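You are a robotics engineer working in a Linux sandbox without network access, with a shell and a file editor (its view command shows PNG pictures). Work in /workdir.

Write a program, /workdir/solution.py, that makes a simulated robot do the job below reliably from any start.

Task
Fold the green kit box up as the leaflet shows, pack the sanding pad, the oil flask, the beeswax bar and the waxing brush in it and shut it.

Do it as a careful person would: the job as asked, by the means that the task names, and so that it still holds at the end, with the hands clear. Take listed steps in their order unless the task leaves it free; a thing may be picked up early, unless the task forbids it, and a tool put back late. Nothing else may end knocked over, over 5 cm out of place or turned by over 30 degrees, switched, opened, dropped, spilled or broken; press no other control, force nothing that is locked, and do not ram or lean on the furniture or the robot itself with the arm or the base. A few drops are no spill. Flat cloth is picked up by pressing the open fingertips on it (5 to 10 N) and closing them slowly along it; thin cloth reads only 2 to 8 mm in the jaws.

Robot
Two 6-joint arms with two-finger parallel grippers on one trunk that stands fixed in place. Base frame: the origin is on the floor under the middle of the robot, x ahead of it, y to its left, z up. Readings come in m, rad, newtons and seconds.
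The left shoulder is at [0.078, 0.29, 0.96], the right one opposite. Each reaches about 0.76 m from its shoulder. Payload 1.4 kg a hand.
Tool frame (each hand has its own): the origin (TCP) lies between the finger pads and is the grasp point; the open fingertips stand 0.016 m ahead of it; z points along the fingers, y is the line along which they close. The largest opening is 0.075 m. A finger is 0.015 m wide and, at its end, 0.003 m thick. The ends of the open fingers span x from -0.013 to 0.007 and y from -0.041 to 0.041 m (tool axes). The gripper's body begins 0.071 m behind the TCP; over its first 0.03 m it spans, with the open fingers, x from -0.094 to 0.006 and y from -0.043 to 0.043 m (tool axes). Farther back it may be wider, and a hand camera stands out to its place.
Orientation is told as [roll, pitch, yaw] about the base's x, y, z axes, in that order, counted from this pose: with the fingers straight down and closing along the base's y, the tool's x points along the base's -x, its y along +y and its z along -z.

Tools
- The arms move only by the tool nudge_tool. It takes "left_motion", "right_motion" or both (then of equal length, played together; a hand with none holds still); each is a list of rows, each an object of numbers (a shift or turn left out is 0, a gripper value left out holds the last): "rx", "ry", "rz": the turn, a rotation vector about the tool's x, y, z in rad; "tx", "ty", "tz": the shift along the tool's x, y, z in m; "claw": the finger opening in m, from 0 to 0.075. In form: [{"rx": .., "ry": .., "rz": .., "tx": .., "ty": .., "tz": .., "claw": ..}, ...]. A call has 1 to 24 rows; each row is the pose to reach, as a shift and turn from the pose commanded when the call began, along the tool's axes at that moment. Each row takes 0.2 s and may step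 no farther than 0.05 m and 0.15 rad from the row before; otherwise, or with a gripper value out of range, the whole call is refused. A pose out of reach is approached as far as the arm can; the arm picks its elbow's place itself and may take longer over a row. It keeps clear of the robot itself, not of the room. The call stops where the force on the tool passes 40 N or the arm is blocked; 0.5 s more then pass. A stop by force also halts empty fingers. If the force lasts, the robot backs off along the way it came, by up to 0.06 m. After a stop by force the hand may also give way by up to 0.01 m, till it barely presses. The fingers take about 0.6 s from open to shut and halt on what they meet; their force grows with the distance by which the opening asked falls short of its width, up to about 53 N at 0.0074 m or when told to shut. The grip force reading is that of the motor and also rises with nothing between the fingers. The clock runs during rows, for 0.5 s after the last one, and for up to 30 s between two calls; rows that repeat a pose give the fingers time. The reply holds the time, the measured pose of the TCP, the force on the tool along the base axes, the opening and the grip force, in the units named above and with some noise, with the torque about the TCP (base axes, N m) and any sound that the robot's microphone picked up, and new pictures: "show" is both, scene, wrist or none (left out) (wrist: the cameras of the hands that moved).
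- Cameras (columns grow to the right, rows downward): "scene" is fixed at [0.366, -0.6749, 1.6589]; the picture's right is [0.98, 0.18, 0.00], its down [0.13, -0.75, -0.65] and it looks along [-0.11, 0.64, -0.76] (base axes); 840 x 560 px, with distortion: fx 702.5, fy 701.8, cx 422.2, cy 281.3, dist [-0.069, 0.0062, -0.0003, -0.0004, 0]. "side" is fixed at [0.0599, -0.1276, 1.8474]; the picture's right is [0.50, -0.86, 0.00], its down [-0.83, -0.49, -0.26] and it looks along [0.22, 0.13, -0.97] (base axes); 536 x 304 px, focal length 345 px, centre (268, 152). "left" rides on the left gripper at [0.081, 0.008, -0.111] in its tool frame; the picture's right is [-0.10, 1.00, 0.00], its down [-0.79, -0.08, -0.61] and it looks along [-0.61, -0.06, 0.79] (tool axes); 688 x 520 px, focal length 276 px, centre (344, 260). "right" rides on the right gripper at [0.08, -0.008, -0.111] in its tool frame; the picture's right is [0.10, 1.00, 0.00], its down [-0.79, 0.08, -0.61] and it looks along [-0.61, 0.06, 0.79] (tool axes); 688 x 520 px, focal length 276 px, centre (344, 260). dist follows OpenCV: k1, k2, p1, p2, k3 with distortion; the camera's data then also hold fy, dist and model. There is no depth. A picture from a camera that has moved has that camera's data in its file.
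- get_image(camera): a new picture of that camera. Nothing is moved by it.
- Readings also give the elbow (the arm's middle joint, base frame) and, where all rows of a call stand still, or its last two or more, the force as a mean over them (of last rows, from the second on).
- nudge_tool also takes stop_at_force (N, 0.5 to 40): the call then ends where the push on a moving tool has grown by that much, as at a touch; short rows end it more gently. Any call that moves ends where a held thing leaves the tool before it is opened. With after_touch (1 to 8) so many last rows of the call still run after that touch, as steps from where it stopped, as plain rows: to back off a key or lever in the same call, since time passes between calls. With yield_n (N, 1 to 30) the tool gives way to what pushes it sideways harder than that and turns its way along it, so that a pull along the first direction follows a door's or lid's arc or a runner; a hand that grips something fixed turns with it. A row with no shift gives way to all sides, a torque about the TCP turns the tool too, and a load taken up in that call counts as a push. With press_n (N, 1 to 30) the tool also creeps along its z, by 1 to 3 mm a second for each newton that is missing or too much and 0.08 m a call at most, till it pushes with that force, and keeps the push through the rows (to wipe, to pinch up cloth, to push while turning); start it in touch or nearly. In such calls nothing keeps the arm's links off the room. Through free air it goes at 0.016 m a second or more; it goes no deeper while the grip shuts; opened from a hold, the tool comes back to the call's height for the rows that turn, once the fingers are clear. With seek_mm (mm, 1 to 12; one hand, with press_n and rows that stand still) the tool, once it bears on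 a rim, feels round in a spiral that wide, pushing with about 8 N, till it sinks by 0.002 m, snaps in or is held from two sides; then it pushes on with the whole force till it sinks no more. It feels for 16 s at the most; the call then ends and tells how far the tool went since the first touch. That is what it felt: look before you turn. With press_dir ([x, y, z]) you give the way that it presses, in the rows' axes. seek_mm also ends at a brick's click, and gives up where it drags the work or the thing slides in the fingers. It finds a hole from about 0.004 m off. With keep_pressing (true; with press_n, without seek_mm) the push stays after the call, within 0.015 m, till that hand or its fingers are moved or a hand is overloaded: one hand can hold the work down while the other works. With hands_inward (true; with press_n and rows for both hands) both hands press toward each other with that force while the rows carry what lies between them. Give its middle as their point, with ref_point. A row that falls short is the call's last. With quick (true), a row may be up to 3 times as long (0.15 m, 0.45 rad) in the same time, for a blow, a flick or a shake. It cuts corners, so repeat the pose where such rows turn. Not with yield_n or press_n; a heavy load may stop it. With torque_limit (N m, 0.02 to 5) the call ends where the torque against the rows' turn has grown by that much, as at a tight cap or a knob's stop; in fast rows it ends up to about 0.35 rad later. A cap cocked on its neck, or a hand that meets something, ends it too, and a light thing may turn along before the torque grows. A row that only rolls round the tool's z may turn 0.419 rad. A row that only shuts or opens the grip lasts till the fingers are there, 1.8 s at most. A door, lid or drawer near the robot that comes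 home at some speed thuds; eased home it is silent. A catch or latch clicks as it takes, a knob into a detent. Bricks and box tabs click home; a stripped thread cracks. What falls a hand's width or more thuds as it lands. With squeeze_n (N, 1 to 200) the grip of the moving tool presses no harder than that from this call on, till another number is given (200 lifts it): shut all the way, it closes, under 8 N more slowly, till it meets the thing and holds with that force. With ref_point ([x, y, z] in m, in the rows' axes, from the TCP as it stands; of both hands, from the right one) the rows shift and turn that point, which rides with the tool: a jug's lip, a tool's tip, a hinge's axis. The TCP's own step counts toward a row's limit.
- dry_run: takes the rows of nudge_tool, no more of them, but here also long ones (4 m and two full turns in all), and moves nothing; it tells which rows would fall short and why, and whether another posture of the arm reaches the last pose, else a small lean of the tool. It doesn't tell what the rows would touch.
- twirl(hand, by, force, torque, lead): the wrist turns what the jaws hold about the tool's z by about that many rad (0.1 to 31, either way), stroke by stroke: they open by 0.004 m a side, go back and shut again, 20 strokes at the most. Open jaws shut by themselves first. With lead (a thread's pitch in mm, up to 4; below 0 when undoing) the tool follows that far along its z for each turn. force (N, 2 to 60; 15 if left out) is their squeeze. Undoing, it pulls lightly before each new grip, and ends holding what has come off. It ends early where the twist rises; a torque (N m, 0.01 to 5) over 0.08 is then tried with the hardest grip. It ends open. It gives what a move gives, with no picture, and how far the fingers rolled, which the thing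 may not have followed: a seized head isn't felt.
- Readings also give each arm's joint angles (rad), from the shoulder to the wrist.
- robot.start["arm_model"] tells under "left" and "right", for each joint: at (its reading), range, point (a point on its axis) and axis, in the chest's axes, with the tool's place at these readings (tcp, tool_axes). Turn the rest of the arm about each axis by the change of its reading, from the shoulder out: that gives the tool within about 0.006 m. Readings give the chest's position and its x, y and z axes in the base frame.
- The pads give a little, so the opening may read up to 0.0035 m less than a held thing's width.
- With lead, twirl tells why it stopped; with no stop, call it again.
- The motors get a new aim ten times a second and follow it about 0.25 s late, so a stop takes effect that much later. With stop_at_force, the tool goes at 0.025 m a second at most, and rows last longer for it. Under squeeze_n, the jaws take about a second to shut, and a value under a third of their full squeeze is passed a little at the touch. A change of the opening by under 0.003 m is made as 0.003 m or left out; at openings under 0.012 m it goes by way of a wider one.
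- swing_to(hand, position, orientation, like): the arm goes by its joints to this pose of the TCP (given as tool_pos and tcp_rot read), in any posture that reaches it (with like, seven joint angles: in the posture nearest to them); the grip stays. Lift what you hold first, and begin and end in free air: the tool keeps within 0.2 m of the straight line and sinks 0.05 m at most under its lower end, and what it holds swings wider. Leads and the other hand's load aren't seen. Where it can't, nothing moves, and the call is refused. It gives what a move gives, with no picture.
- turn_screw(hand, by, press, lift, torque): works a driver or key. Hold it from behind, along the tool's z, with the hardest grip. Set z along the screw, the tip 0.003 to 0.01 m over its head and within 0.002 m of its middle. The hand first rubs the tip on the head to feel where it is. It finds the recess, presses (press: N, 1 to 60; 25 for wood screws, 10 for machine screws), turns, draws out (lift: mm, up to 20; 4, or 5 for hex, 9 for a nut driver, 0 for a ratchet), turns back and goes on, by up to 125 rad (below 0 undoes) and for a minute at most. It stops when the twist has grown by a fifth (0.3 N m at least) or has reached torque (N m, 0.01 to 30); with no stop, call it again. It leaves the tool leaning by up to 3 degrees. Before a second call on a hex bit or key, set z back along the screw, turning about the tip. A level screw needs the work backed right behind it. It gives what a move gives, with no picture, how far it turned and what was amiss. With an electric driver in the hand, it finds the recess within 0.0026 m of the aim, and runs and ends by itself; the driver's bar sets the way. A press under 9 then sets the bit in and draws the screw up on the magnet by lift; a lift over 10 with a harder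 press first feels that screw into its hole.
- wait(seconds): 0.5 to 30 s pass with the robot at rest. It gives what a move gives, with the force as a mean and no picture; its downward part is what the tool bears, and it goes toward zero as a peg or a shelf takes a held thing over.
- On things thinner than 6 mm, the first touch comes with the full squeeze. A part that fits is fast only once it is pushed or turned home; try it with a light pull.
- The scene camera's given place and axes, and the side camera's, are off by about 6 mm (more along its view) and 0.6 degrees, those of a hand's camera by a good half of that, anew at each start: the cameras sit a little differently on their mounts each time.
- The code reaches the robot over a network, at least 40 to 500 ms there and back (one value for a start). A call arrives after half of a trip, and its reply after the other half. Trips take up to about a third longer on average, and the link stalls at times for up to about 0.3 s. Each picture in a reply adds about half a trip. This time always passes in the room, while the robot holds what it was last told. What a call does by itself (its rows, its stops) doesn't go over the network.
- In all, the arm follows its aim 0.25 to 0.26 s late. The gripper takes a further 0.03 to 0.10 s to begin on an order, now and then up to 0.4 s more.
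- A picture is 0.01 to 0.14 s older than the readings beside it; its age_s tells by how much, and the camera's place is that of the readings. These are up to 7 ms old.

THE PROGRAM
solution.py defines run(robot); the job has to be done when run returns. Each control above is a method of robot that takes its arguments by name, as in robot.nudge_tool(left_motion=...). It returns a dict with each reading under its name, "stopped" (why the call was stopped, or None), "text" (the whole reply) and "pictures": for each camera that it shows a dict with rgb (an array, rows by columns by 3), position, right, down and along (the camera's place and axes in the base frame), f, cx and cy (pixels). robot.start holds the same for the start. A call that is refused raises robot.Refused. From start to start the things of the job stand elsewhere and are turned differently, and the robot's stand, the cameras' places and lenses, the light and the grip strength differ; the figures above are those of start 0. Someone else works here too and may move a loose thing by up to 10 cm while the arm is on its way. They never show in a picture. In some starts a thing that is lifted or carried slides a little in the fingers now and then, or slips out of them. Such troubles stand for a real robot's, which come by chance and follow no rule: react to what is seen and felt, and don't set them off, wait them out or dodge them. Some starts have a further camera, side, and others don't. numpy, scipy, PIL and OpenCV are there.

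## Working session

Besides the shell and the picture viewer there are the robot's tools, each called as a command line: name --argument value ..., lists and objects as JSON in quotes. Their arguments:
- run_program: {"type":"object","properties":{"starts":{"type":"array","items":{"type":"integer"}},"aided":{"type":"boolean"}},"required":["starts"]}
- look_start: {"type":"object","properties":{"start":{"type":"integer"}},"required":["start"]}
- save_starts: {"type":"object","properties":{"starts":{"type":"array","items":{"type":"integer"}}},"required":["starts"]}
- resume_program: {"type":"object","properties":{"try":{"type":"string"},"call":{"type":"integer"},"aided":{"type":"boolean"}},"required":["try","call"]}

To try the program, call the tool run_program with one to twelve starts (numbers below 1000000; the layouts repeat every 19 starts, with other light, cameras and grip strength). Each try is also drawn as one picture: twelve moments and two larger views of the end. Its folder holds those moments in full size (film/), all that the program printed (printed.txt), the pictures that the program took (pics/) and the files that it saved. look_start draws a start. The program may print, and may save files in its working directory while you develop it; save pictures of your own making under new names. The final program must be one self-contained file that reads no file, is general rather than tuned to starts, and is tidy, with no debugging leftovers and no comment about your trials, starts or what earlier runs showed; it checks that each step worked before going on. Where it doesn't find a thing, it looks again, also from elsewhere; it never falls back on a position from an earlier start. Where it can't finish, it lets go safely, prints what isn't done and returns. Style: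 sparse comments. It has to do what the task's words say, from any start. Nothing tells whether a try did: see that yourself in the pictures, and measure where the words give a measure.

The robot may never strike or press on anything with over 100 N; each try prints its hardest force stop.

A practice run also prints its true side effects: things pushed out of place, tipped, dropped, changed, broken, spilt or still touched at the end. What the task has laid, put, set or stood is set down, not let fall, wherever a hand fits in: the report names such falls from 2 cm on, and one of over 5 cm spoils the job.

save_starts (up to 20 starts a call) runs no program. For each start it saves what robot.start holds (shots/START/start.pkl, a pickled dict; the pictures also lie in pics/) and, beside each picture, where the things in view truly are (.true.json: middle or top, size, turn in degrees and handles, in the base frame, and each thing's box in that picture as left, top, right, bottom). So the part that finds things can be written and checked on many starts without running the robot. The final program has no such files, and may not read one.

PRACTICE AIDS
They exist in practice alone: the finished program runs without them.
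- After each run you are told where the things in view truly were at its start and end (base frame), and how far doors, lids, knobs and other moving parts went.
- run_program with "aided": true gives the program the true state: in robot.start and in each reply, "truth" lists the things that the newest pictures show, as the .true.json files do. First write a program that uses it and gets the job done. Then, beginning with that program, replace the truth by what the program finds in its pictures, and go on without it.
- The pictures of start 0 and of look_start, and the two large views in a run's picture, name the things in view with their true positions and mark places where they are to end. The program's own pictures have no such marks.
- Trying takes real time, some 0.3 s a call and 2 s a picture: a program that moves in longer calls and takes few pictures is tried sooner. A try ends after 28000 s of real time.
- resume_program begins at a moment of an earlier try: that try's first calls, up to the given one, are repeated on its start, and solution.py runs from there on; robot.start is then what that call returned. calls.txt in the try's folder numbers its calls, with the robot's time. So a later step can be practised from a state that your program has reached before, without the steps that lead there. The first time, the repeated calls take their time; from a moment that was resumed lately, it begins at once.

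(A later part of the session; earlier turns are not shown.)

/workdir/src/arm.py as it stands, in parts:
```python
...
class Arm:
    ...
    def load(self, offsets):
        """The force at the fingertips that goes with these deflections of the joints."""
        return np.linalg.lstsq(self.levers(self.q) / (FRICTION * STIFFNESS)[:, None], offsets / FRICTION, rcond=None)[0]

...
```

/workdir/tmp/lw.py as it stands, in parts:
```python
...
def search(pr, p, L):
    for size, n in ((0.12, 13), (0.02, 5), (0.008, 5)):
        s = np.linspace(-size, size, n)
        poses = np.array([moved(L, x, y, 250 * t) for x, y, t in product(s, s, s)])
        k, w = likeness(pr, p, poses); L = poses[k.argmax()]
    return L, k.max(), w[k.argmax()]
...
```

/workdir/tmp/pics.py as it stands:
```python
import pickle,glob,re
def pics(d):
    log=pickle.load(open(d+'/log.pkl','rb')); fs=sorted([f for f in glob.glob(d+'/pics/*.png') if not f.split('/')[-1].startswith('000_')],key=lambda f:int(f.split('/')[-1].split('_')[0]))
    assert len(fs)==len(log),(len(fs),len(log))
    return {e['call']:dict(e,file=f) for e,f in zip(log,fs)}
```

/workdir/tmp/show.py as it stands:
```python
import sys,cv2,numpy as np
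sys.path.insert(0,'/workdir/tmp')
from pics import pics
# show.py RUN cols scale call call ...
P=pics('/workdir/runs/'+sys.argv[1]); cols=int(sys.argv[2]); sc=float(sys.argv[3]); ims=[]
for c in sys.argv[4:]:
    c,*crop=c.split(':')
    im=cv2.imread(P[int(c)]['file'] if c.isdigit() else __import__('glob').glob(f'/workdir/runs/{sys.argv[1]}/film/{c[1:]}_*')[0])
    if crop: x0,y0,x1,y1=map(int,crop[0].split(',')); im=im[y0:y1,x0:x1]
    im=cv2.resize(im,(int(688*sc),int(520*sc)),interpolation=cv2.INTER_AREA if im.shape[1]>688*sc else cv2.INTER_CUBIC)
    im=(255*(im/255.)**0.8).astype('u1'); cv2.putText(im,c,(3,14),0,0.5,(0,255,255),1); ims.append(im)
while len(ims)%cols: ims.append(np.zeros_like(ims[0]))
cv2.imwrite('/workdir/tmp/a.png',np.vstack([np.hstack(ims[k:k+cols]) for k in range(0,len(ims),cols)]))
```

```bash
cd /workdir; n=$(grep -n "raise the back wall" runs/054_start95/log.txt | head -1 | cut -d: -f1); sed -n "$((n-3)),$((n+32))p" runs/054_start95/log.txt | cut -c1-230 | sed 's/fw=9. wt=8. iw=9. //; s/lfe=.. //; s/rfe=.. //'; grep -h -A14 "raise the back wall" runs/054_start{97,99}/log.txt | cut -c1-200 | sed 's/fw=9. wt=8. iw=9. //; s/lfe=.. //; s/rfe=.. //' | head -16
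```

```text
   499 r fl:50 err [-0.3 -5.2 -5.3] load [  1.2   5.4 -10. ] w 40/54 g 6 fl=42 ls=89 lw=15 lbe=78 rs=89 rw=12 rbe=85 | 0.386 0.192 177
=> 503 fl=16 ls=89 lw=15 lbe=78 rs=89 rw=12 rbe=85 | 0.386 0.192 177 || m 20 v0 pose [-10.6   1.1] -0.2  
   holder left tip err [-3.   4.8 -4.3] load [ -1.7   0.2 -12.3] F [-1.7 -0.6 19.5]
r raise the back wall ((0, 36, -15, -40, -15, 1), None) cost 0.3 reach 0.0 {'items': -2, 'arm': -7}
  506 look right 0.81 [-1.3  0.9 -0.1] pose [-10.5   0.4] -0.2 
   507 r  err [-3.1  1.1 -2.5] load [ 2.   1.5 -0.3] w 30/-1 g 0 fl=16 ls=89 lw=15 lbe=78 rs=89 rw=12 rbe=85 | 0.386 0.192 177
   508 r  err [-0.3  0.8  1.3] load [ 2.1  1.5 -0.3] w 30/30 g 0 fl=16 ls=89 lw=15 lbe=78 rs=89 rw=12 rbe=85 | 0.386 0.192 177
   509 r  err [0.7 2.6 3.5] load [ 0.9 -1.1 -0.2] w 30/30 g 0 fl=16 ls=89 lw=15 lbe=78 rs=89 rw=12 rbe=85 | 0.386 0.192 177
   510 r  err [1.2 0.2 2.1] load [ 0.5 -1.  -1.4] w 30/30 g 0 fl=16 ls=89 lw=15 lbe=78 rs=89 rw=12 rbe=85 | 0.386 0.192 177
   511 r  err [ 2.7  0.1 -1. ] load [ 0.7 -1.2  0.3] w 30/30 g 0 fl=17 ls=89 lw=15 lbe=78 rs=89 rw=12 rbe=85 | 0.386 0.192 177
   512 r  err [ 0.2  1.1 -0.4] load [-0.1 -2.2  0.3] w 30/30 g 0 fl=17 ls=89 lw=15 lbe=78 rs=89 rw=12 rbe=85 | 0.386 0.192 177
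   513 r bw:3 fl:34 err [-4.5 -0.6 -1.7] load [ 0.8 -1.6  0.3] w 6/6 g 2 bw=2 li=3 fl=24 ls=89 lw=15 lbe=78 rs=89 rw=12 rbe=85 | 0.386 0.192 177
   514 r bw:20 li:4 fl:26 err [-3.4 -5.7 -7. ] load [ 2.1  1.7 -1.4] w 5/6 g 0 bw=13 li=11 fl=22 ls=89 lw=15 lbe=78 rs=89 rw=12 rbe=85 | 0.386 0.192 177
   515 r bw:60 li:4 fl:5 err [  0.2 -17.3 -20. ] load [ 0.6 -0.6  5.3] w 3/6 g 17 bw=22 li=44 fl=7 ls=88 lw=15 lbe=79 rs=89 rw=12 rbe=85 | 0.386 0.192 176
   516 r bw:90 li:4 fl:-15 err [  3.2 -14.1  -2.3] load [1.4 1.8 4.8] w 3/6 g 17 bw=64 li=33 fl=-14 ls=88 lw=15 lbe=87 rs=89 rw=12 rbe=88 | 0.386 0.192 176
   517 r bw:20 li:4 fl:26 err [ 1.1 -3.5 -1.4] load [ 1.8  2.6 -2.8] w 6/6 g 3 bw=8 li=21 fl=11 ls=89 lw=15 lbe=78 rs=89 rw=12 rbe=85 | 0.386 0.192 176
   518 r bw:0 fl:36 err [ 2.5 -6.8 -0.2] load [ 1.3  3.6 -2.3] w 6/6 g 6 li=2 fl=21 ls=89 lw=15 lbe=78 rs=89 rw=12 rbe=85 | 0.387 0.192 176
  STOPPED stopped in row 5 (right hand): the held thing left the tool; the commanded pose is now the measured one
  STOP call 519 right rows 6 q [ 13.1  22.2 138.8 -18.7 -39.8  38.7] last [ 19.8  12.9 132.5  -2.5 -29.5  39.2]
=> 524 bw=10 li=22 fl=2 ls=89 lw=15 lbe=78 rs=89 rw=12 rbe=85 | 0.387 0.192 176 || m 12 v0 pose [-10.5   1.1] 0.4 wt:85/80 iw:95/99 bw:21/10 li:1/22 fl:12/2 BADEST
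MARK back 524 t 932.0 bw=10 li=22 fl=2 ls=89 lw=15 lbe=78 rs=89 rw=12 rbe=85 | 0.387 0.192 176
  528 look left 0.22 [ 0.3 -0.5 -0. ] pose [-10.5   1.1] -0.6 wt:85/80 iw:95/99 bw:21/10 li:1/17 fl:12/2
  530 look scene side 0.92 pose [-9.8  2.2] -0.6 wt:85/80 iw:95/99 bw:20/10 li:2/17 fl:10/2
   531 l  err [-6.   1.4 -5.3] load [-0.2  0.8  1.9] w 0/-1 g 0 bw=10 li=17 fl=2 ls=89 lw=15 lbe=78 rs=89 rw=12 rbe=85 | 0.387 0.192 177
   holder left tip err [-4.8  7.4 -6.3] load [ -0.6   0.4 -14.4] F [-2.9  2.6 22.6]
r fold the left wing ((0, -5, -30, 180), ('lid', (0.02, 0), 140, 38, 225)) cost 1.8 reach 0.0 {}
  534 look right 0.57 [-0.6  0.2  0.1] wt:85/80 iw:95/99 bw:20/9 li:2/6 fl:10/2
  536 look scene side 0.95 wt:85/80 iw:95/99 bw:23/9 li:-1/6 fl:9/2
   537 r  err [-3.8  2.1 -3.7] load [ 0.  -0.1  1.6] w 0/-1 g 40 bw=9 li=6 fl=2 ls=89 lw=15 lbe=78 rs=89 rw=12 rbe=85 | 0.387 0.188 177 tilt 15
   538 r  err [-1.4  0.   1.1] load [ 0.4 -0.3 -0.3] w 0/-1 g 41 bw=9 li=6 fl=2 ls=89 lw=15 lbe=78 rs=89 rw=12 rbe=85 | 0.387 0.188 177 tilt 15
   539 r  err [-0.7  1.5  0.7] load [ 0.5 -0.5 -0.4] w 0/-1 g 41 bw=9 li=6 fl=2 ls=89 lw=15 lbe=78 rs=89 rw=12 rbe=85 | 0.387 0.188 177 tilt 15
   540 r  err [5.2 0.1 1. ] load [ 0.  -0.5  0.2] w 0/-1 g 40 bw=9 li=6 fl=2 ls=89 lw=15 lbe=78 rs=89 rw=12 rbe=85 | 0.387 0.188 177 tilt 15
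   541 r  err [ 3.1  0.3 -0.4] load [-5.9 -1.2 -0.9] w 0/0 g 40 bw=9 li=6 fl=2 ls=89 lw=15 lbe=78 rs=89 rw=12 rbe=85 | 0.387 0.188 176 tilt 15
   542 r lw:24 err [-0.9 -0.5 -1.2] load [-5.2 -1.  -1.1] w 0/0 g 41 bw=9 li=6 fl=2 ls=89 lw=19 lbe=78 rs=89 rw=12 rbe=85 | 0.387 0.188 176 tilt 15
   543 r lw:33 err [ 2.  -1.6 -4.8] load [-6.9 -1.5  0.8] w 0/0 g 41 bw=9 li=6 fl=2 ls=89 lw=21 lbe=78 rs=89 rw=12 rbe=85 | 0.387 0.188 176 tilt 15
   544 r lw:33 err [ 1.1 -0.9 -3.7] load [-7.2 -1.1  1.4] w 0/0 g 40 bw=9 li=6 fl=2 ls=89 lw=23 lbe=78 rs=89 rw=12 rbe=85 | 0.387 0.188 176 tilt 15
r raise the back wall ((0.03, 36, -15, -40, -15, 1), None) cost -1.2 reach 0.0 {'items': -1}
  488 look right 0.92 [-2.3  2.   0.3] pose [-10.5  -4.1] 0.4 
   489 r  err [-3.6 -4.5  0.8] load [1.3 1.8 2.6] w 30/-1 g 0 fl=16 ls=90 lw=15 lbe=83 rs=89 rw=21 rbe=82 | 0.384 0.180 179
   490 r  err [-0.6 -2.3  0.5] load [0.9 1.9 2.6] w 30/30 g 0 fl=16 ls=90 lw=15 lbe=83 rs=89 rw=21 rbe=82 | 0.384 0.180 179
   491 r  err [ 1.4 -1.2  2.8] load [0.6 1.4 2. ] w 30/30 g 0 fl=16 ls=90 lw=15 lbe=83 rs=89 rw=21 rbe=82 | 0.384 0.180 179
   492 r  err [ 0.1  0.9 -0.4] load [0.5 0.7 2.4] w 30/30 g 0 fl=16 ls=90 lw=15 lbe=83 rs=89 rw=21 rbe=82 | 0.384 0.180 179
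   493 r  err [-2.3 -2.1 -1.8] load [0.5 1.7 1.7] w 30/30 g 0 fl=16 ls=90 lw=15 lbe=83 rs=89 rw=21 rbe=82 | 0.384 0.180 179
   494 r  err [-1.3  0.2 -1.2] load [1.  1.4 2.7] w 30/30 g 0 fl=16 ls=90 lw=15 lbe=83 rs=89 rw=21 rbe=82 | 0.384 0.180 179
   495 r bw:3 fl:34 err [-2.   3.8 -0. ] load [ 0.5 -0.4  3.5] w 6/6 g 1 bw=3 li=3 fl=25 ls=90 lw=15 lbe=83 rs=89 rw=21 rbe=82 | 0.385 0.179 179
   496 r bw:20 li:4 fl:26 err [-1.8  5.8 -6.6] load [ 0.1 -1.2  6.4] w 5/6 g 0 bw=14 li=12 fl=23 ls=90 lw=15 lbe=83 rs=89 rw=21 rbe=82 | 0.385 0.179 179
   497 r bw:60 li:4 fl:5 err [ 0.2  7.  -5.9] load [0.8 2.2 2.5] w 3/6 g 18 bw=53 li=15 fl=4 ls=89 lw=15 lbe=87 rs=89 rw=21 rbe=87 | 0.385 0.179 179
   498 r bw:90 li:4 fl:-15 err [ 6.3 -2.3 -7.1] load [ 3.3  7.  -3.2] w 3/6 g 18 bw=82 li=14 fl=-12 ls=89 lw=15 lbe=89 rs=89 rw=21 rbe=89 | 0.385 0.179 179
   499 r bw:20 li:4 fl:26 err [-2.6 13.   0.8] load [-0.5 -3.5  5.3] w 6/6 g 2 bw=25 li=4 fl=15 ls=89 lw=15 lbe=84 rs=89 rw=21 rbe=82 | 0.385 0.178 179
   500 r bw:0 fl:36 err [-2.5  9.5  7.4] load [ 0.4 -1.3  1.3] w 6/6 g 4 bw=4 li=3 fl=21 ls=89 lw=15 lbe=84 rs=89 rw=21 rbe=82 | 0.385 0.178 179
=> 504 bw=19 li=4 fl=2 ls=89 lw=15 lbe=84 rs=89 rw=21 rbe=82 | 0.385 0.178 178 || m 12 v0 pose [-9.9 -2.7] 0.4 li:-1/4 fl:20/2 BADEST
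--
```

```bash
cd /workdir; sed -n '/^class Sight/,$p' src/eye.py
```

```text
class Sight:
    """One running estimate of both arms' calibration, the fixed cameras' mounts, and the box's pose and folds."""
    PARTS = {'left': slice(0, 22), 'right': slice(22, 44), 'scene': slice(44, 50), 'side': slice(50, 56)}
    BOX = 56
    tipped = False

    def __init__(self, arms, pictures):
        self.arms = arms
        self.mounts = {name: cam_pose(data) for name, data in pictures.items() if name not in HANDS}
        self.lenses = {hand: Lens(hand, pictures[hand]) for hand in HANDS}
        self.x = np.r_[PRIOR_MEAN, PRIOR_MEAN, np.zeros(12 + 2 + len(NAMES))]
        self.cov = np.diag(np.r_[PRIOR_SD, PRIOR_SD, ([0.008] * 3 + [0.006, 0.006, 0.012]) * 2, 0.02, 0.02, 0.06, np.full(len(NAMES) - 1, 0.1)] ** 2)
        self.known = None, None
        for hand in HANDS:
            arms[hand].x = self.x[self.PARTS[hand]]

    @property
    def box(self):
        key = np.r_[self.x[self.BOX:], self.tipped]
        if not np.array_equal(self.known[0], key):
            self.known = key, box_at(key[:-1], self.tipped)
        return self.known[1]

    def expect(self, angles, doubt=3.0):
        for name, angle in angles.items():
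            i = self.BOX + 2 + NAMES.index(name)
            self.x[i], self.cov[i], self.cov[:, i] = angle, 0, 0
            self.cov[i, i] = doubt ** 2

    def doubt(self, names, by):
        i = [self.BOX + 2 + NAMES.index(name) for name in names]
        self.cov[i, i] += by ** 2

    def loosen(self, shift):
        """Allows for the box having shifted by about so much, and its loose panels having stirred."""
        angles = self.box.angles
        self.doubt([name for name in NAMES if name not in LOCKED and any(angles[link] > 5 for link in lineage(name))], min(3, 400 * shift))
        self.cov[self.BOX:self.BOX + 3, self.BOX:self.BOX + 3] += np.diag([1, 1, 50]) * shift ** 2

    def drift(self, hand):
        """A new posture brings errors of its own."""
        i = self.PARTS[hand].start + np.arange(10, 16)
        self.cov[i, i] += np.repeat([0.0006, 0.0005], 3) ** 2

    def camera(self, name, x=None):
        x = (self.x if x is None else x)[self.PARTS[name]]
        if name not in HANDS:
            return self.mounts[name] @ twist(x)
        arm = self.arms[name]
        return arm.true_pose(arm.q, arm.lag, x) @ arm.camera_mount(x)

    def slopes(self, name, measure):
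        base = measure(self.x)
        out = np.zeros((len(base), len(self.x)))
        for i in np.arange(len(self.x))[self.PARTS[name]]:
            out[:, i] = (measure(self.x + 1e-5 * (np.arange(len(self.x)) == i)) - base) / 1e-5
        return out

    def prepare(self, name, data):
        picture, C = Picture(name, data), self.camera(name)
        for hand, arm in self.arms.items():
            spheres = arm_spheres(hand, arm.pose, arm.width, arm.q)
            picture.hide(C, spheres[SETBACK < 0.1] if hand == name else spheres, 0.005 if hand == name else 0.015)
        picture.greenness = np.clip(2 * picture.green / GREEN - 1, -1, 1) * picture.clear
        picture.pose, picture.pixel = C, np.linalg.norm(self.box.pose[:3, 3] - C[:3, 3]) / picture.focal[0]
        picture.shake = 0.4 + 0.4 * np.linalg.norm(self.arms[name].strain) if name in HANDS else 0.05 + 0.4 * (self.box.angles['front wall'] > 45)
        return picture

    def see_fingers(self, picture):
        arm = self.arms[picture.camera]
        for side in (1, -1) if arm.width > 0.03 else (0,) if arm.width < 0.001 else ():
            def pixel(x):
                return picture.project(arm.camera_mount(x[self.PARTS[arm.hand]]), [APEX + [0, side * (arm.width / 2 + APEX_Y), 0]])[0]
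            uv = fingertip(picture, pixel(self.x))
            if uv is not None:
                H, miss = self.slopes(arm.hand, pixel), uv - pixel(self.x)
                weight = np.linalg.inv(H @ self.cov @ H.T + np.eye(2))
                if miss @ weight @ miss < 14:
                    self.x += self.cov @ H.T @ weight @ miss
                    self.cov -= self.cov @ H.T @ weight @ H @ self.cov

    def fit(self, picture, panels=None, commit=True):
        """Lays the box's edges onto the picture; where most of them are found there, the estimate takes that up."""
        C0 = self.camera(picture.camera)

        def offset(x):
            D = inv(C0) @ self.camera(picture.camera, x)
            return np.r_[logm(D[:3, :3]), D[:3, 3]]
        H = np.vstack([self.slopes(picture.camera, offset), np.eye(len(self.x))[self.BOX:]])
        prior = H @ self.cov @ H.T
        prior[:6, :6] += np.diag(np.repeat([0.004, 0.001], 3) * picture.shake) ** 2
        z, info = np.zeros(len(H)), np.linalg.inv(prior)
        for scale in 3 * 0.62 ** np.arange(8):
            C, box = C0 @ twist(z), box_at(self.x[self.BOX:] + z[6:], self.tipped)
            pts, uv, across, owner = visible_edges(picture, C, box, panels)
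            if len(pts) < 15:
                return 0.0
            J = edge_slopes(picture, C, box, pts, across, owner, self.tipped)
            reach = np.clip(scale * np.sqrt(((J @ prior) * J).sum(1)), 3, 60)
            miss = find_edges(picture, uv, across, reach)
            ok = np.isfinite(miss)
            noise = 1.0 + 0.0005 * picture.focal[0] / ((pts[ok] - C[:3, 3]) @ C[:3, 2])
            goal = miss[ok] + J[ok] @ z
            for width in (0.6, 0.3, 0.2):
                weight = 1 / (noise ** 2 + (0.3 * reach[ok]) ** 2) / (1 + ((goal - J[ok] @ z) / (width * reach[ok] + 0.5 * noise)) ** 2) ** 2
                cov = np.linalg.inv(info + (J[ok].T * weight) @ J[ok])
                z = cov @ (J[ok].T * weight) @ goal
        found = (np.abs(goal - J[ok] @ z) < noise).sum() / len(pts)
        picture.view = inv(box_at(self.x[self.BOX:] + z[6:], self.tipped).pose) @ C0 @ twist(z)
        if found > 0.6 and commit:
            gain = self.cov @ H.T @ info
            self.x += gain @ z
            self.cov -= gain @ (prior - cov) @ gain.T
            self.cov = (self.cov + self.cov.T) / 2
        return found

    def aligned(self, pictures, names):
        """The pictures in which the box is found by the panels that these folds don't move."""
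        still = [name for name in NAMES if not set(names) & set(lineage(name))]
        return [picture for picture in pictures if self.fit(picture, still, commit=False) > 0.6]

    def decide(self, pictures, guesses):
        """Takes up the guess at some folds that the pictures bear out best, and tells by how much it beats any that is unlike it."""
        box = self.box
        angles = np.array([list(guess.values()) for guess in guesses])
        scores = np.array([sum(support(picture, box.folded(guess)) for picture in pictures) for guess in guesses])
        best = np.argmax(scores - np.minimum(2, np.abs(angles - [box.angles[name] for name in guesses[0]]).sum(1) / 15))
        self.expect(guesses[best], 2.5)
        return scores[best] - scores[np.abs((angles - angles[best]).sum(1)) > 10].max()

    def match_outline(self, pictures, guesses):
        """Takes up the guess at some folds, and the pose near by, with which the box covers the green in the pictures best."""
        angles, start = self.box.angles, self.x[self.BOX:self.BOX + 3].copy()

        def score(pose, guess):
            box = Box(frame(expm(EZ * pose[2]), (*pose[:2], TABLE)), {**angles, **guess})
            return sum(coverage(picture, box) for picture in pictures) - 0.2 * np.linalg.norm((pose - start)[:2]) ** 2

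        def settled(guess, pose, scales):
            best = score(pose, guess)
            for scale in scales:
                for step in np.vstack([np.eye(3), -np.eye(3)]) * [0.001, 0.001, 0.007] * scale:
                    while (trial := score(pose + step, guess)) > best:
                        best, pose = trial, pose + step
            return best, guess, pose

        ranked = sorted(guesses, key=lambda guess: -score(start, guess))
        _, guess, pose = max((settled(guess, start, (20, 8)) for guess in ranked[:4] + guesses[::-5]), key=lambda trial: trial[0])
        ranked = sorted(guesses, key=lambda guess: -score(pose, guess))
        _, guess, pose = max((settled(guess, pose, (4, 4, 1.5)) for guess in ranked[:4]), key=lambda trial: trial[0])
        self.x[self.BOX:self.BOX + 3] = pose
        self.expect(guess, 4)
        self.loosen(0.004)

    def locate(self, pictures):
        """Searches the whole table for the box, folded as it is thought to be."""
        cell, pad = 0.005, 70
        xs, ys = np.arange(-pad, 110 + pad) * cell + 0.15, np.arange(-pad, 170 + pad) * cell - 0.3
        box = self.box.moved(np.eye(4))
        pts = np.vstack([apply(box.frames[name], [(x, y, 0) for x in np.arange(p.low[0] + 0.004, p.high[0], 0.02) for y in np.arange(p.low[1] + 0.004, p.high[1], 0.02)
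                                                 if within(p.outline, (x, y))]) for name, p in PANELS.items()])
        level = np.round(pts[:, 2] / 0.015).astype(int)
        layers = {}
        for k in set(level):
            grid = np.stack(np.meshgrid(xs, ys, [TABLE + CARD + 0.015 * k], indexing='ij'), -1).reshape(-1, 3)
            votes = [sample(np.clip(picture.green / GREEN - 1, -1, 0.5) * picture.clear, picture.project(C, grid)) * (0.4 if picture.camera in HANDS else 1)
                     for picture, C in pictures]
            layers[k] = sum(votes).reshape(len(xs), len(ys))
        best = (-np.inf,)
        for yaw in self.x[self.BOX + 2] + rad(np.arange(-60, 61, 3) if max(box.angles.values()) > 9 else np.arange(0, 360, 3)):
            cells = np.round(pts @ expm(EZ * yaw).T / cell).astype(int) + pad
            score = sum(layers[k][i:i + 110, j:j + 170] for k, (i, j, _) in zip(level, cells))
            i, j = np.unravel_index(score.argmax(), score.shape)
            best = max(best, (score[i, j], xs[pad + i], ys[pad + j], yaw))
        self.x[self.BOX:self.BOX + 3] = best[1:]
        self.loosen(0.012)


APEX, APEX_Y = np.array([0.004, 0, TIP_Z]), 0.0024
```

```bash
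cd /workdir; n=$(grep -n "r lift the flap" runs/054_start95/log.txt | sed -n 3p | cut -d: -f1); sed -n "$((n-3)),$((n+44))p" runs/054_start95/log.txt | cut -c1-230 | sed 's/fw=9. wt=8. iw=9. //; s/lfe=.. //; s/rfe=.. //; s/load \[[^]]*\]//; s/ls=.. //; s/rs=.. //; s/.be=.. //g; s/wt:85.80 iw:95.99//' | grep -v "w 6./-1"
```

```text
  629 look scene side 1.00 pose [-10.8   1.9] -0.4 wt:85/80 iw:95/100 bw:15/7 li:-0/10 fl:12/8
   630 l  err [-3.4  4.  -5.2]  w 0/-1 g 0 fw=90 wt=80 iw=100 bw=7 li=10 fl=8 lw=94 rw=92 | 0.388 0.190 177
   holder left tip err [-2.7  7.3 -3.9]  F [-2.3  2.3 20.8]
r lift the flap ((0, -8, 180, 43), ('lid', (0, 0), 123, 28, 270)) cost 1.0 reach 0.0 {}
  633 look right 0.38 [ 0.3 -0.  -0.3] wt:85/80 iw:95/100 bw:15/7 li:-0/11 fl:12/8
  635 look scene side 0.30 wt:85/80 iw:95/100 bw:15/7 li:-0/11 fl:12/8
  638 look scene side right 0.87 [ -0.2  -6.2 -20. ] wt:85/80 iw:95/100
   642 r  err [ -9.3  11.7 -23.3]  w 65/65 g 0 fw=90 wt=80 iw=100 bw=7 fl=8 lw=94 rw=92 | 0.388 0.189 176 tilt 7
   643 r  err [ -9.   17.8 -24.4]  w 0/65 g 25 fw=90 wt=80 iw=100 bw=7 li=2 fl=8 lw=94 rw=92 | 0.388 0.189 176 tilt 7
   644 r fl:35 err [ -0.   16.6 -16.2]  w 0/44 g 26 fw=90 wt=80 iw=100 bw=7 fl=8 lw=94 rw=92 | 0.388 0.189 176 tilt 7
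=> 648 fw=90 wt=80 iw=100 bw=7 li=3 fl=8 lw=94 rw=92 | 0.388 0.189 176 tilt 7 || m 21 v0 wt:85/80 iw:95/100 li:9/3 fl:-12/8 BADEST
   holder left tip err [-2.6  7.1 -3.9]  F [-1.6  2.1 20.5]
r lift the flap ((0.025, -8, 180, 36), None) cost -0.7 reach 0.0 {}
  TRAVEL right cost 16
  650 look right 0.67 [-0.2  3.1 -0.5] wt:85/80 iw:95/100 fl:-11/8
   654 r  err [-12.4  14.9 -20.5]  w 66/65 g 1 fw=90 wt=80 iw=100 bw=7 fl=8 lw=94 rw=92 | 0.388 0.189 176 tilt 7
   655 r  err [-11.8  18.8 -22.6]  w 0/65 g 14 fw=90 wt=80 iw=100 bw=7 fl=6 lw=94 rw=92 | 0.388 0.189 176 tilt 7
   656 r fl:8 err [  0.   18.4 -14.5]  w 0/44 g 14 fw=90 wt=80 iw=100 bw=7 fl=6 lw=94 rw=92 | 0.388 0.189 176 tilt 7
=> 660 fw=90 wt=80 iw=100 bw=7 li=4 fl=6 lw=94 rw=92 | 0.388 0.189 176 tilt 7 || m 10 v0 wt:85/80 iw:95/100 li:7/4 fl:-6/6 BADEST
   holder left tip err [-2.7  6.8 -4. ]  F [-1.9  3.1 21.5]
r lift the flap ((0.025, -15, 180, 36), None) cost -0.3 reach 0.0 {'arm': -1}
  TRAVEL right cost 16
  662 look right 0.80 [ 2.9 -0.7 -4.1] wt:85/80 iw:95/100 fl:-5/6
   666 r  err [-12.8   4.3 -14.6]  w 66/65 g 1 fw=90 wt=80 iw=100 bw=7 fl=7 lw=94 rw=92 | 0.388 0.189 176 tilt 7
   667 r  err [-12.3 -12.2 -11.9]  w 29/65 g 8 fw=90 wt=80 iw=100 bw=7 fl=10 lw=94 rw=92 | 0.388 0.189 176 tilt 7
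   668 r fl:14 err [ -0.5  16.9 -12.5]  w 0/44 g 34 fw=90 wt=80 iw=100 bw=7 lw=94 rw=92 | 0.388 0.189 176 tilt 7
=> 672 fw=90 wt=80 iw=100 bw=7 li=4 fl=5 lw=94 rw=92 | 0.388 0.189 176 tilt 7 || m 14 v0 wt:85/80 iw:95/100 fl:-3/5 
   holder left tip err [-2.5  6.7 -4. ]  F [-3.   2.3 21.4]
r lift the flap ((0, 0, 180, 36), None) cost -1.5 reach 0.0 {}
  TRAVEL right cost 16
  674 look right 0.72 [-1.2 -0.6 -1.9] wt:85/80 iw:95/100 fl:-1/5
   678 r  err [ -3.4   4.1 -13.8]  w 65/65 g 2 fw=90 wt=80 iw=100 bw=7 fl=5 lw=94 rw=92 | 0.388 0.189 176 tilt 7
   679 r  err [ -4.   -9.2 -11.9]  w 37/65 g 5 fw=90 wt=80 iw=100 bw=7 fl=6 lw=94 rw=92 | 0.388 0.189 176 tilt 7
   680 r fl:17 err [-0.  13.1 -9.4]  w 12/44 g 0 fw=90 wt=80 iw=100 bw=7 lw=94 rw=92 | 0.388 0.189 176 tilt 7
=> 684 fw=90 wt=80 iw=100 bw=7 li=4 fl=5 lw=94 rw=92 | 0.388 0.189 176 tilt 7 || m 17 v0 wt:85/80 iw:95/100 fl:-2/5 
   holder left tip err [-2.8  6.6 -4. ]  F [-2.7  1.9 20.7]
```

```bash
cd /workdir; for f in runs/05[124]_*/log.txt; do grep -A16 "raise the back wall" $f | grep -E "bw:60|bw:90|^=>" | head -3 | python3 -c "
import sys,re
o=[]
for l in sys.stdin:
    a=l.split(' g ')[-1] if not l.startswith('=>') else l
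    r=dict(re.findall(r'(\w+)=(-?\d+)',a.split('|')[0])); t=re.search(r'tilt (\d+)',l)
    o.append('/'.join(r.get(k,'0') for k in ('bw','li','fl'))+('T'+t[1] if t else ''))
print('$f'[14:-8],*o,end=' | ')"; done; echo; sed -n '/^def box_at/,/^def /p' src/*.py | head -16; grep -n -A3 "def kept_angle" src/*.py
```

```text
57 52/15/12T1 84/10/0T1 17/2/12 | 58 54/13/11 88/10/-2 22/0/11 | 59 52/14/14T1 80/7/6T1 17/0/17 | 62 56/9/5 82/9/-9 19/0/3 | 63 48/0/13 82/0/-9 17/0/7 | 64 55/0/5 26/0/0 | 66 50/0/18 86/0/0 21/0/19 | 67 56/10/5 80/12/-8 21/0/3 | 71 48/3/11 78/3/2 15/3/16 | 73 54/12/11 81/7/5 16/0/14 | 74 53/12/19 84/10/16 18/2/19 | 75 56/10/6 83/10/-10 20/0/2 | 76 51/13/7 78/12/-6 14/5/6 | 77 56/11/11 89/8/-2 22/0/12 | 78 53/3/8 85/3/-12 17/0/2 | 79 55/2/7 84/2/-11 18/0/8 | 81 52/10/9 83/8/-11 17/0/4 | 83 51/0/9 79/0/-8 16/0/5 | 86 47/21/11 81/18/-3 17/6/11 | 88 54/9/7 84/7/-10 16/0/4 | 90 48/17/12 78/15/2 15/7/20 | 92 52/12/13 81/7/6 17/0/15 | 93 | 94 56/11/5 75/16/-5 18/5/5 | 101 52/0/9 82/0/-8 16/0/5 | 103 53/10/8 82/8/-10 | 104 54/0/14 87/0/0 21/0/13 | 105 53/11/14 84/8/5 18/0/18 | 106 48/0/9 80/0/-10 14/0/3 | 108 53/0/8 84/0/-10 18/0/4 | 110 | 112 52/15/17 83/13/12 18/4/18 | 113 50/3/10 80/3/-8 16/0/9 | 95 22/44/7 64/33/-14 10/22/2 | 97 53/15/4 82/14/-12 19/4/2 | 99 52/0/9 84/0/-11 19/0/2 | 
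def box_at(v, tipped):
    """Tipped: the lid lies on the table, and what the back wall's crease has kept lifts the tray."""
    pose, angles = frame(expm(EZ * v[2]), (v[0], v[1], TABLE)), dict(zip(NAMES, np.r_[0, v[3:]]))
    return Box(pose @ LINKS['back wall'] @ bend(-angles['back wall'] * tipped) @ inv(LINKS['back wall']), angles)


class Sight:
    """One running estimate of both arms' calibration, the fixed cameras' mounts, and the box's pose and folds."""
    PARTS = {'left': slice(0, 22), 'right': slice(22, 44), 'scene': slice(44, 50), 'side': slice(50, 56)}
    BOX = 56
    tipped = False

    def __init__(self, arms, pictures):
        self.arms = arms
        self.mounts = {name: cam_pose(data) for name, data in pictures.items() if name not in HANDS}
        self.lenses = {hand: Lens(hand, pictures[hand]) for hand in HANDS}
src/box.py:55:def kept_angle(angle):
src/box.py-56-    """What a crease keeps of a fold."""
src/box.py-57-    return max(0.0, 0.56 * (angle - 12), 0.65 * angle - 14.4)
src/box.py-58-
```

```bash
cd /workdir; grep -E "^=>|^. (fold|lift|raise)" runs/054_start95/log.txt | sed -n '/left back ear/,/raise/p' | cut -c1-200 | sed 's/fw=9. wt=8. iw=9. //; s/wt:85.80 iw:95.99//' | head -30; for f in runs/05[124]_*/log.txt; do grep -B2 "raise the back wall" $f | grep -oE ".be=[0-9]+" | head -2 | tr -d '\n' | sed 's/.be=/ /g'; echo -n " |"; done
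```

```text
l fold the left back ear ((0.047, 'left', 0, 0, 12, 0, 1), None) cost -2.4 reach 0.0 {}
=> 443 ls=89 lfe=90 lbe=78 rs=89 rfe=90 rbe=85 | 0.384 0.191 177 || m 5 v0  
r lift the left wing ((0, -8, 180, 50), ('base', (0, -0.03), 156, 28, 180)) cost 0.4 reach 0.1 {}
=> 464 ls=89 lw=15 lfe=90 lbe=78 rs=89 rfe=90 rbe=85 | 0.384 0.191 175 || m 17 v0 pose [-9.9  1.2] 0.3  
r lift the right wing ((0, 0, 0, 50), None) cost -3.0 reach 0.0 {}
=> 477 ls=89 lw=15 lfe=90 lbe=78 rs=89 rw=3 rfe=90 rbe=85 | 0.385 0.191 176 || m 15 v0 pose [-10.    1.9] -0.4  
r lift the right wing ((0, 0, 0, 43), None) cost -2.2 reach 0.0 {'arm': 0}
=> 490 ls=89 lw=15 lfe=90 lbe=78 rs=89 rw=12 rfe=90 rbe=85 | 0.386 0.192 177 || m 13 v0 pose [-10.2   1.1] -0.4  
r lift the flap ((0, -8, 180, 50), None) cost -2.7 reach 0.0 {}
=> 503 fl=16 ls=89 lw=15 lfe=90 lbe=78 rs=89 rw=12 rfe=90 rbe=85 | 0.386 0.192 177 || m 20 v0 pose [-10.6   1.1] -0.2  
r raise the back wall ((0, 36, -15, -40, -15, 1), None) cost 0.3 reach 0.0 {'items': -2, 'arm': -7}
 84 84 | 82 83 | 84 84 | 83 84 | 84 83 | 82 84 | 85 84 | 84 85 | 81 83 | 83 84 | 84 82 | 84 84 | 81 84 | 83 84 | 84 84 | 85 85 | 85 84 | 86 84 | 81 84 | 82 84 | 80 83 | 84 84 | | 83 83 | 84 84 | 84 82 | 84 83 | 81 84 | 82 84 | 84 84 | | 84 82 | 83 83 | 78 85 | 83 82 | 83 84 |
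```

```bash
cd /workdir; grep -A14 "fold the left back ear" runs/054_start95/log.txt | cut -c1-170 | sed 's/fw=9. wt=8. iw=9. //; s/wt:85.80 iw:95.99//' | tail -11; cat src/shut.py | sed -n '/^def see_lid/,/^def /p'; grep -n "rig.items\[name\]\|items" src/shut.py | head
```

```text
   432 l  err [-1.   0.8 -1.2] load [0.1 0.4 1.2] w 26/26 g 0 ls=89 lfe=90 rs=89 rfe=90 rbe=85 | 0.373 0.190 179
   434 l lbe:42 err [-0.3 -1.3 -0.2] load [0.1 0.9 0.3] w 4/5 g 1 ls=89 lfe=90 lbe=41 rs=89 rfe=90 rbe=85 | 0.373 0.190 179
   435 l lbe:85 err [ 0.1 -0.3  0.6] load [0.3 1.2 0.5] w 4/5 g 1 ls=89 lfe=90 lbe=84 rs=89 rfe=90 rbe=85 | 0.373 0.190 179
   436 l lbe:127 err [-1.1 -0.5  0.9] load [ 1.1  1.1 -0.3] w 4/5 g 0 ls=89 lfe=90 lbe=125 rs=89 rfe=90 rbe=85 | 0.373 0.190 179
   437 l lbe:163 err [-2.7 -6.8  1.1] load [2.9 2.4 0.6] w 7/5 g 18 ls=90 lfe=90 lbe=145 rs=89 rfe=90 rbe=85 | 0.384 0.191 177
  STOPPED stopped in row 7 (left hand): the held thing left the tool; the commanded pose is now the measured one
  STOP call 438 left rows 13 q [-24.2  62.8  55.9  73.6  -0.4  22.1] last [-20.2  62.3  57.   73.8   9.2 -22.7]
=> 443 ls=89 lfe=90 lbe=78 rs=89 rfe=90 rbe=85 | 0.384 0.191 177 || m 5 v0  
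MARK backears 443 t 778.2 ls=89 lfe=90 lbe=78 rs=89 rfe=90 rbe=85 | 0.384 0.191 177
  447 look left 0.82 [-2.5 -0.4  0.7] pose [-11.    1.6] -0.4 
   448 l  err [-1.4  0.8 -1.2] load [-0.2 -0.1  1. ] w 0/-1 g 40 ls=89 lfe=90 lbe=78 rs=89 rfe=90 rbe=85 | 0.384 0.191 177
def see_lid(rig):
    """With the hands away, measures how the lid stands by the box's outline: from the fixed cameras, then also from near by."""
    rig.clear()
    pictures = rig.pictures(*ALL_CAMERAS)
    rig.sight.match_outline(pictures, LID_SHAPES)
    target, hand = apply(rig.box.pose, (0, 0, 0.05)), HANDS[int(rig.box.pose[1, 3] < 0)]

    def poorness(C):
        way = unit(target - C[:3, 3]) @ rig.box.pose[:3, :3]
        return 15 * abs(way[2] + 0.6) + 6 * abs(way[1])
    with suppress(Setback):
        look_at(rig, hand, target, poorness, (0.12, 0.17))
        pictures += rig.pictures(hand, 'scene')
        rig.sight.match_outline(pictures, LID_SHAPES)
    if rig.box.angles['lid'] < 70:
        wall, lid = (rig.box.angles[name] for name in BACK)
        rig.sight.match_outline(pictures, [{'back wall': wall + a, 'lid': lid + b, 'flap': flap} for a, b, flap in product((0, 4, -4), (0, 5, -5), (55, 70, 85))])
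    rig.worker = hand
    rig.checked([LID_SHAPES], 0, 0)
```

```bash
cd /workdir; n=$(grep -n "MARK folded" runs/054_start105/log.txt | cut -d: -f1); sed -n "$n,\$p" runs/054_start105/log.txt | grep -v "^   [0-9]" | cut -c1-190 | sed 's/fw=9. wt=8. iw=9. //; s/.[fb]e=.. //g' | tail -32
```

```text
r carry waxing brush (0, 12, 0) [-40. -31.] (0, 0) cost 1.0
  982 see r brush [ 94. 142.] 5
  985 see r brush [101. 135.] -0
SETBACK the right hand did not go where it was told
  SWING right None
  991 see r brush [ 97. 149.] 1
l carry beeswax bar (180, 0, 0) [-40.  22.] (0, 13) cost 2.8
  998 see l bar [  72. -250.] 1
  1001 see l bar [  71. -254.] 0
  grip 34 24.9
  slip 2 fit 0.74 [  74.2 -240.2   60.2]
  1011 look scene side 0.67 pose [ -62.8 -201.6] 179.7 bw:1/7 rbe:84/79
  1019 see l bar [-68. 252.] 1
r carry oil flask (180, 0, 0) [-40. -31.] (180, 0) cost 0.9
  1026 see r flask [  68. -140.] 181
  1029 see r flask [  68. -140.] 181
  grip 36 25.0
  slip -2 fit 0.25 [-75.  150.6  14. ]
  1039 look scene side 0.64 pose [ -62.9 -202. ] 179.4 lw:90/94 rbe:84/73
  1047 see r flask [-85. 150.] 181
l carry waxing brush (180, -12, 0) [-134. -351.] (0, 0) cost 6.8
  1054 see l brush [100. 161.] 1
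  1057 see l brush [102. 160.] -0
  grip 27 25.4
  slip -2 fit 0.29 [-406.5  390.1   13.2]
  1067 look scene side 0.64 pose [ -65.5 -202.2] -179.7 lw:90/94 rbe:84/73
  1075 see l brush [-426.  370.] -0
l carry waxing brush (180, 30, 0) [40. 22.] (0, 13) cost 4.6
SETBACK the leaflet has moved
  SWING left None
TROUBLE could not pack the sanding pad, the waxing brush
END 1083 1853.5 li=-2 fl=57 ls=91 lw=94 rs=89 rw=92 | 0.336 0.159 164
```

```bash
cd /workdir; n=$(grep -n "MARK folded" runs/054_start105/log.txt | cut -d: -f1); sed -n "$n,\$p" runs/054_start105/log.txt | grep -v "^   [0-9]" | cut -c1-190 | sed 's/fw=9. wt=8. iw=9. //; s/.[fb]e=.. //g' | head -36; python3 tmp/show.py 054_start105 2 0.8 776 777 778 779; cat tmp/lid.py | head -20
```

```text
MARK folded 654 t 1163.8 bw=16 fl=57 ls=89 lw=94 rs=89 rw=92 | 0.406 0.127 -180
  655 see r
  657 see r pad [-1. -0.] -0 flask [-1.  0.] 1 brush [-0.  1.] -0
  659 see r bar [ 0. -2.] -0
r carry oil flask (0, -12, 0) [-40. -31.] (0, 0) cost 1.0
  664 see r flask [-2. -0.] 1
  667 see r flask [-1. -0.] 1
  grip 35 24.1
  slip -2 fit 0.40 [0.5 1.7 7.2]
  683 see r
r carry beeswax bar (0, -12, 0) [-40.  22.] (0, 13) cost 1.2
  688 see r bar [ 1. -2.] -2
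  691 see r bar [-1. -0.] 2
  grip 34 25.0
  slip -2 fit 0.71 [-1.9  1.8  9.4]
  708 see r bar [-1. -1.] 0
r carry waxing brush (180, -22, -10) [ 40. -31.] (180, 0) cost 6.3
  713 see r brush [-4.  1.] 0
  716 see r brush [-4.  1.] 1
  grip 28 25.1
  slip -2 fit 0.58 [ 4.  -0.8 10.8]
  732 see r brush [-3.  1.] -0
r draw sanding pad (0, -15, 53, 90, 0) cost 5.6
SETBACK the right hand did not go where it was told
  SWING right None
  737 see r
  740 see r pad [  8. 228.] -19
r draw sanding pad (0, 15, 53, 270, 0) cost 12.7
  742 see r pad [  6. 227.] -18
  748 see r pad [-11. 215.] -17 tilt 180
r draw sanding pad (20, 0, 53, 90, 0.011) cost 2.8
  751 see r pad [-15. 215.] -15 tilt 180
  757 see r pad [ 30. 212.] -17 tilt 180
r carry sanding pad (180, 30, 10) [ -72. -429.] (0, 0) cost 15.2
  763 see r pad [ 33. 209.] -17 tilt 180
  766 see r pad [ 33. 208.] -18 tilt 180
exec(open('/workdir/tmp/off.py').read())
from pics import pics
import json; from PIL import Image
def pic(e):
    g=restore(DevRig.__new__(DevRig),zlib.decompress(e['state'])); data=json.load(open(e['file'][:-3]+'json')); data['rgb']=np.array(Image.open(e['file']).convert('RGB'))
    return g,g.sight.prepare(e['cam'],data)
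def test(run,base,calls):
    P=pics('/workdir/runs/'+run); g,_=pic(P[base]); ps=[pic(P[c]) for c in calls if c in P]
    g.true,g.things=ps[-1][0].true,ps[-1][0].things
    for _,p in ps: p.pixel=np.linalg.norm(g.box.pose[:3,3]-p.pose[:3,3])/p.focal[0]
    t=time.time(); g.sight.match_outline([p for _,p in ps],LID_SHAPES)
    print(run,[p.camera for _,p in ps],f'{time.time()-t:.1f}s',{k:(g.box.angles[k],round(g.true[k])) for k in SHUT},g.errors()[:26], 'fit',[round(g.sight.fit(p,commit=False),2) for _,p in ps])
if __name__=='__main__':
  test('045_start25',1067,[1067,1068]); test('045_start25',1067,[1068]); test('045_start25',1067,[1080,1081,1082,1083]); test('045_start25',1067,[1080,1081,1082,1083,1090,1091])
  test('045_start37',756,[756,757]); test('045_start37',756,[769,770,771,772]); test('045_start37',756,[757]); test('045_start37',756,range(840,846));
  test('045_start36',881,[881,882]); test('045_start36',881,[882])
```

View /workdir/tmp/a.png

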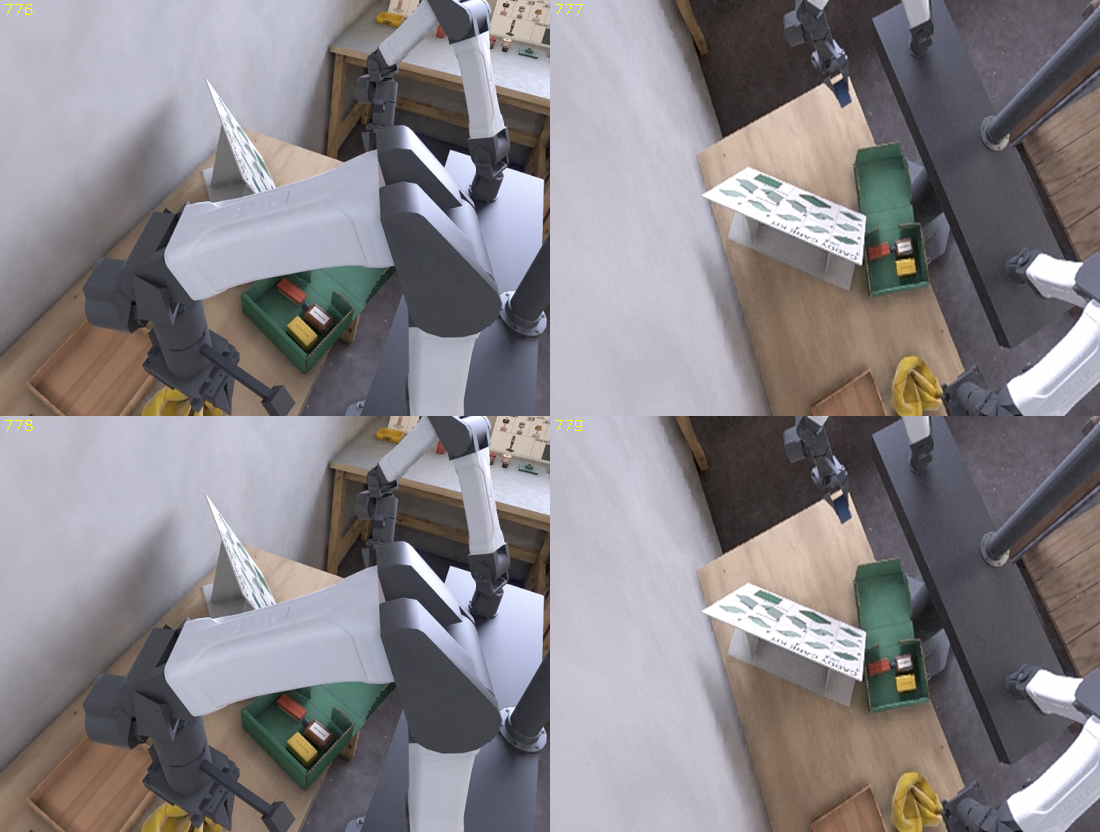

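```bash
cd /workdir; cat tmp/it.py; for s in 105 97; do python3 tmp/it.py runs/054_start$s leaflet "sanding pad" | head -9; done; grep -n "^ *73[0-9]" runs/054_start105/calls.txt | cut -c1-220
```

```text
import pickle,numpy as np,sys
np.set_printoptions(precision=3,suppress=True,linewidth=170)
d=sys.argv[1]; rec,_=pickle.load(open('/workdir/runs/'+d+'/record.pkl','rb')); last={}
for r in rec:
    for x in r['reply'].get('truth') or []:
        if x['name'] in sys.argv[2:]:
            c=np.r_[x['centre'][:2],x['yaw'],x.get('tilt') or 0]; k=x['name']
            if k not in last or np.abs((c-last[k][1])*[1,1,.002,.001]).max()>0.008: print(k,last.get(k,(0,))[0],'->',r['call'],c); last[k]=[r['call'],c]
            last[k][0]=r['call']
730:730 1275.8 s nudge_tool
731:731 1277.4 s nudge_tool
732:732 1277.7 s get_image
733:733 1292.4 s nudge_tool
734:734 1294.0 s nudge_tool
735:735 1295.8 s nudge_tool
736:736 1296.8 s swing_to
737:737 1297.1 s get_image
738:738 1303.3 s nudge_tool
739:739 1305.7 s nudge_toolTraceback (most recent call last):
  File "/workdir/tmp/it.py", line 3, in <module>
    d=sys.argv[1]; rec,_=pickle.load(open('/workdir/runs/'+d+'/record.pkl','rb')); last={}
                                     ~~~~^^^^^^^^^^^^^^^^^^^^^^^^^^^^^^^^^^^^^^^
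FileNotFoundError: [Errno 2] No such file or directory: '/workdir/runs/runs/054_start105/record.pkl'
Traceback (most recent call last):
  File "/workdir/tmp/it.py", line 3, in <module>
    d=sys.argv[1]; rec,_=pickle.load(open('/workdir/runs/'+d+'/record.pkl','rb')); last={}
                                     ~~~~^^^^^^^^^^^^^^^^^^^^^^^^^^^^^^^^^^^^^^^
FileNotFoundError: [Errno 2] No such file or directory: '/workdir/runs/runs/054_start97/record.pkl'
```

```bash
cd /workdir; cat > tmp/lf.py <<'E'
import pickle,numpy as np,sys,glob
np.set_printoptions(precision=3,suppress=True,linewidth=170)
for d in sorted(glob.glob('runs/05[1-4]_*')):
    try: rec,_=pickle.load(open(d+'/record.pkl','rb'))
    except: continue
    last={};n=0
    for r in rec:
        for x in r['reply'].get('truth') or []:
            k=x['name']
            if 'green kit' in k or 'centre' not in x or any(w in k for w in ('pad','flask','bar','brush')): continue
            c=np.r_[x['centre'][:2],x['yaw']]
            if k in last and np.abs((c-last[k][1])*[1,1,.002]).max()>0.015 and n<3:
                n+=1; print(d[5:],k[:22],last[k][0],'->',r['call'],'t',round(r['reply']['time']),last[k][1],c,'hands',np.array(r['reply']['left_tool_pos']).round(2),np.array(r['reply']['right_tool_pos']).round(2))
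            last[k]=[r['call'],c]
E
python3 tmp/lf.py
```

```text
Traceback (most recent call last):
  File "/workdir/tmp/lf.py", line 11, in <module>
    c=np.r_[x['centre'][:2],x['yaw']]
                            ~^^^^^^^
KeyError: 'yaw'
```

```bash
cd /workdir; sed -i "s/x\['yaw'\]/x.get('yaw',0)/" tmp/lf.py; python3 tmp/lf.py | cut -c1-190 | head -40
```

```text
052_start78 leaflet 691 -> 758 t 1332 [  0.647   0.025 -92.   ] [  0.594  -0.027 -72.   ] hands [0.33 0.41 0.94] [ 0.65 -0.27  0.8 ]
052_start78 leaflet 767 -> 770 t 1347 [  0.594  -0.02  -72.   ] [  0.554   0.111 -80.   ] hands [0.33 0.41 0.94] [ 0.58 -0.2   0.88]
052_start78 leaflet 801 -> 802 t 1401 [  0.56   0.11 -81.  ] [  0.578   0.107 -84.   ] hands [0.46 0.2  0.8 ] [ 0.33 -0.38  0.93]
052_start86 leaflet 646 -> 660 t 1186 [  0.738  -0.017 -89.   ] [  0.686  -0.07  -70.   ] hands [0.32 0.4  0.93] [ 0.74 -0.29  0.81]
052_start94 leaflet 640 -> 874 t 1345 [  0.644   0.02  -90.   ] [  0.649   0.056 -90.   ] hands [0.33 0.16 0.9 ] [ 0.33 -0.38  0.93]
054_start105 leaflet 722 -> 733 t 1292 [  0.738  -0.017 -89.   ] [  0.655  -0.116 -53.   ] hands [0.33 0.41 0.93] [ 0.75 -0.29  0.89]
054_start105 leaflet 733 -> 734 t 1294 [  0.655  -0.116 -53.   ] [  0.635  -0.134 -46.   ] hands [0.33 0.41 0.93] [ 0.76 -0.32  0.84]
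054_start105 leaflet 735 -> 738 t 1303 [  0.636  -0.133 -46.   ] [  0.599  -0.084 -45.   ] hands [0.33 0.41 0.93] [ 0.66 -0.28  0.85]
054_start113 duster 635 -> 702 t 1184 [0.327 0.471 0.   ] [0.306 0.552 0.   ] hands [0.32 0.41 0.94] [ 0.46 -0.15  0.78]
054_start97 leaflet 676 -> 750 t 1144 [  0.645   0.025 -92.   ] [  0.632   0.004 -84.   ] hands [0.33 0.41 0.93] [ 0.63 -0.24  0.86]
054_start97 leaflet 777 -> 780 t 1195 [  0.634   0.009 -84.   ] [  0.616   0.072 -86.   ] hands [0.33 0.41 0.93] [ 0.57 -0.19  0.87]
```

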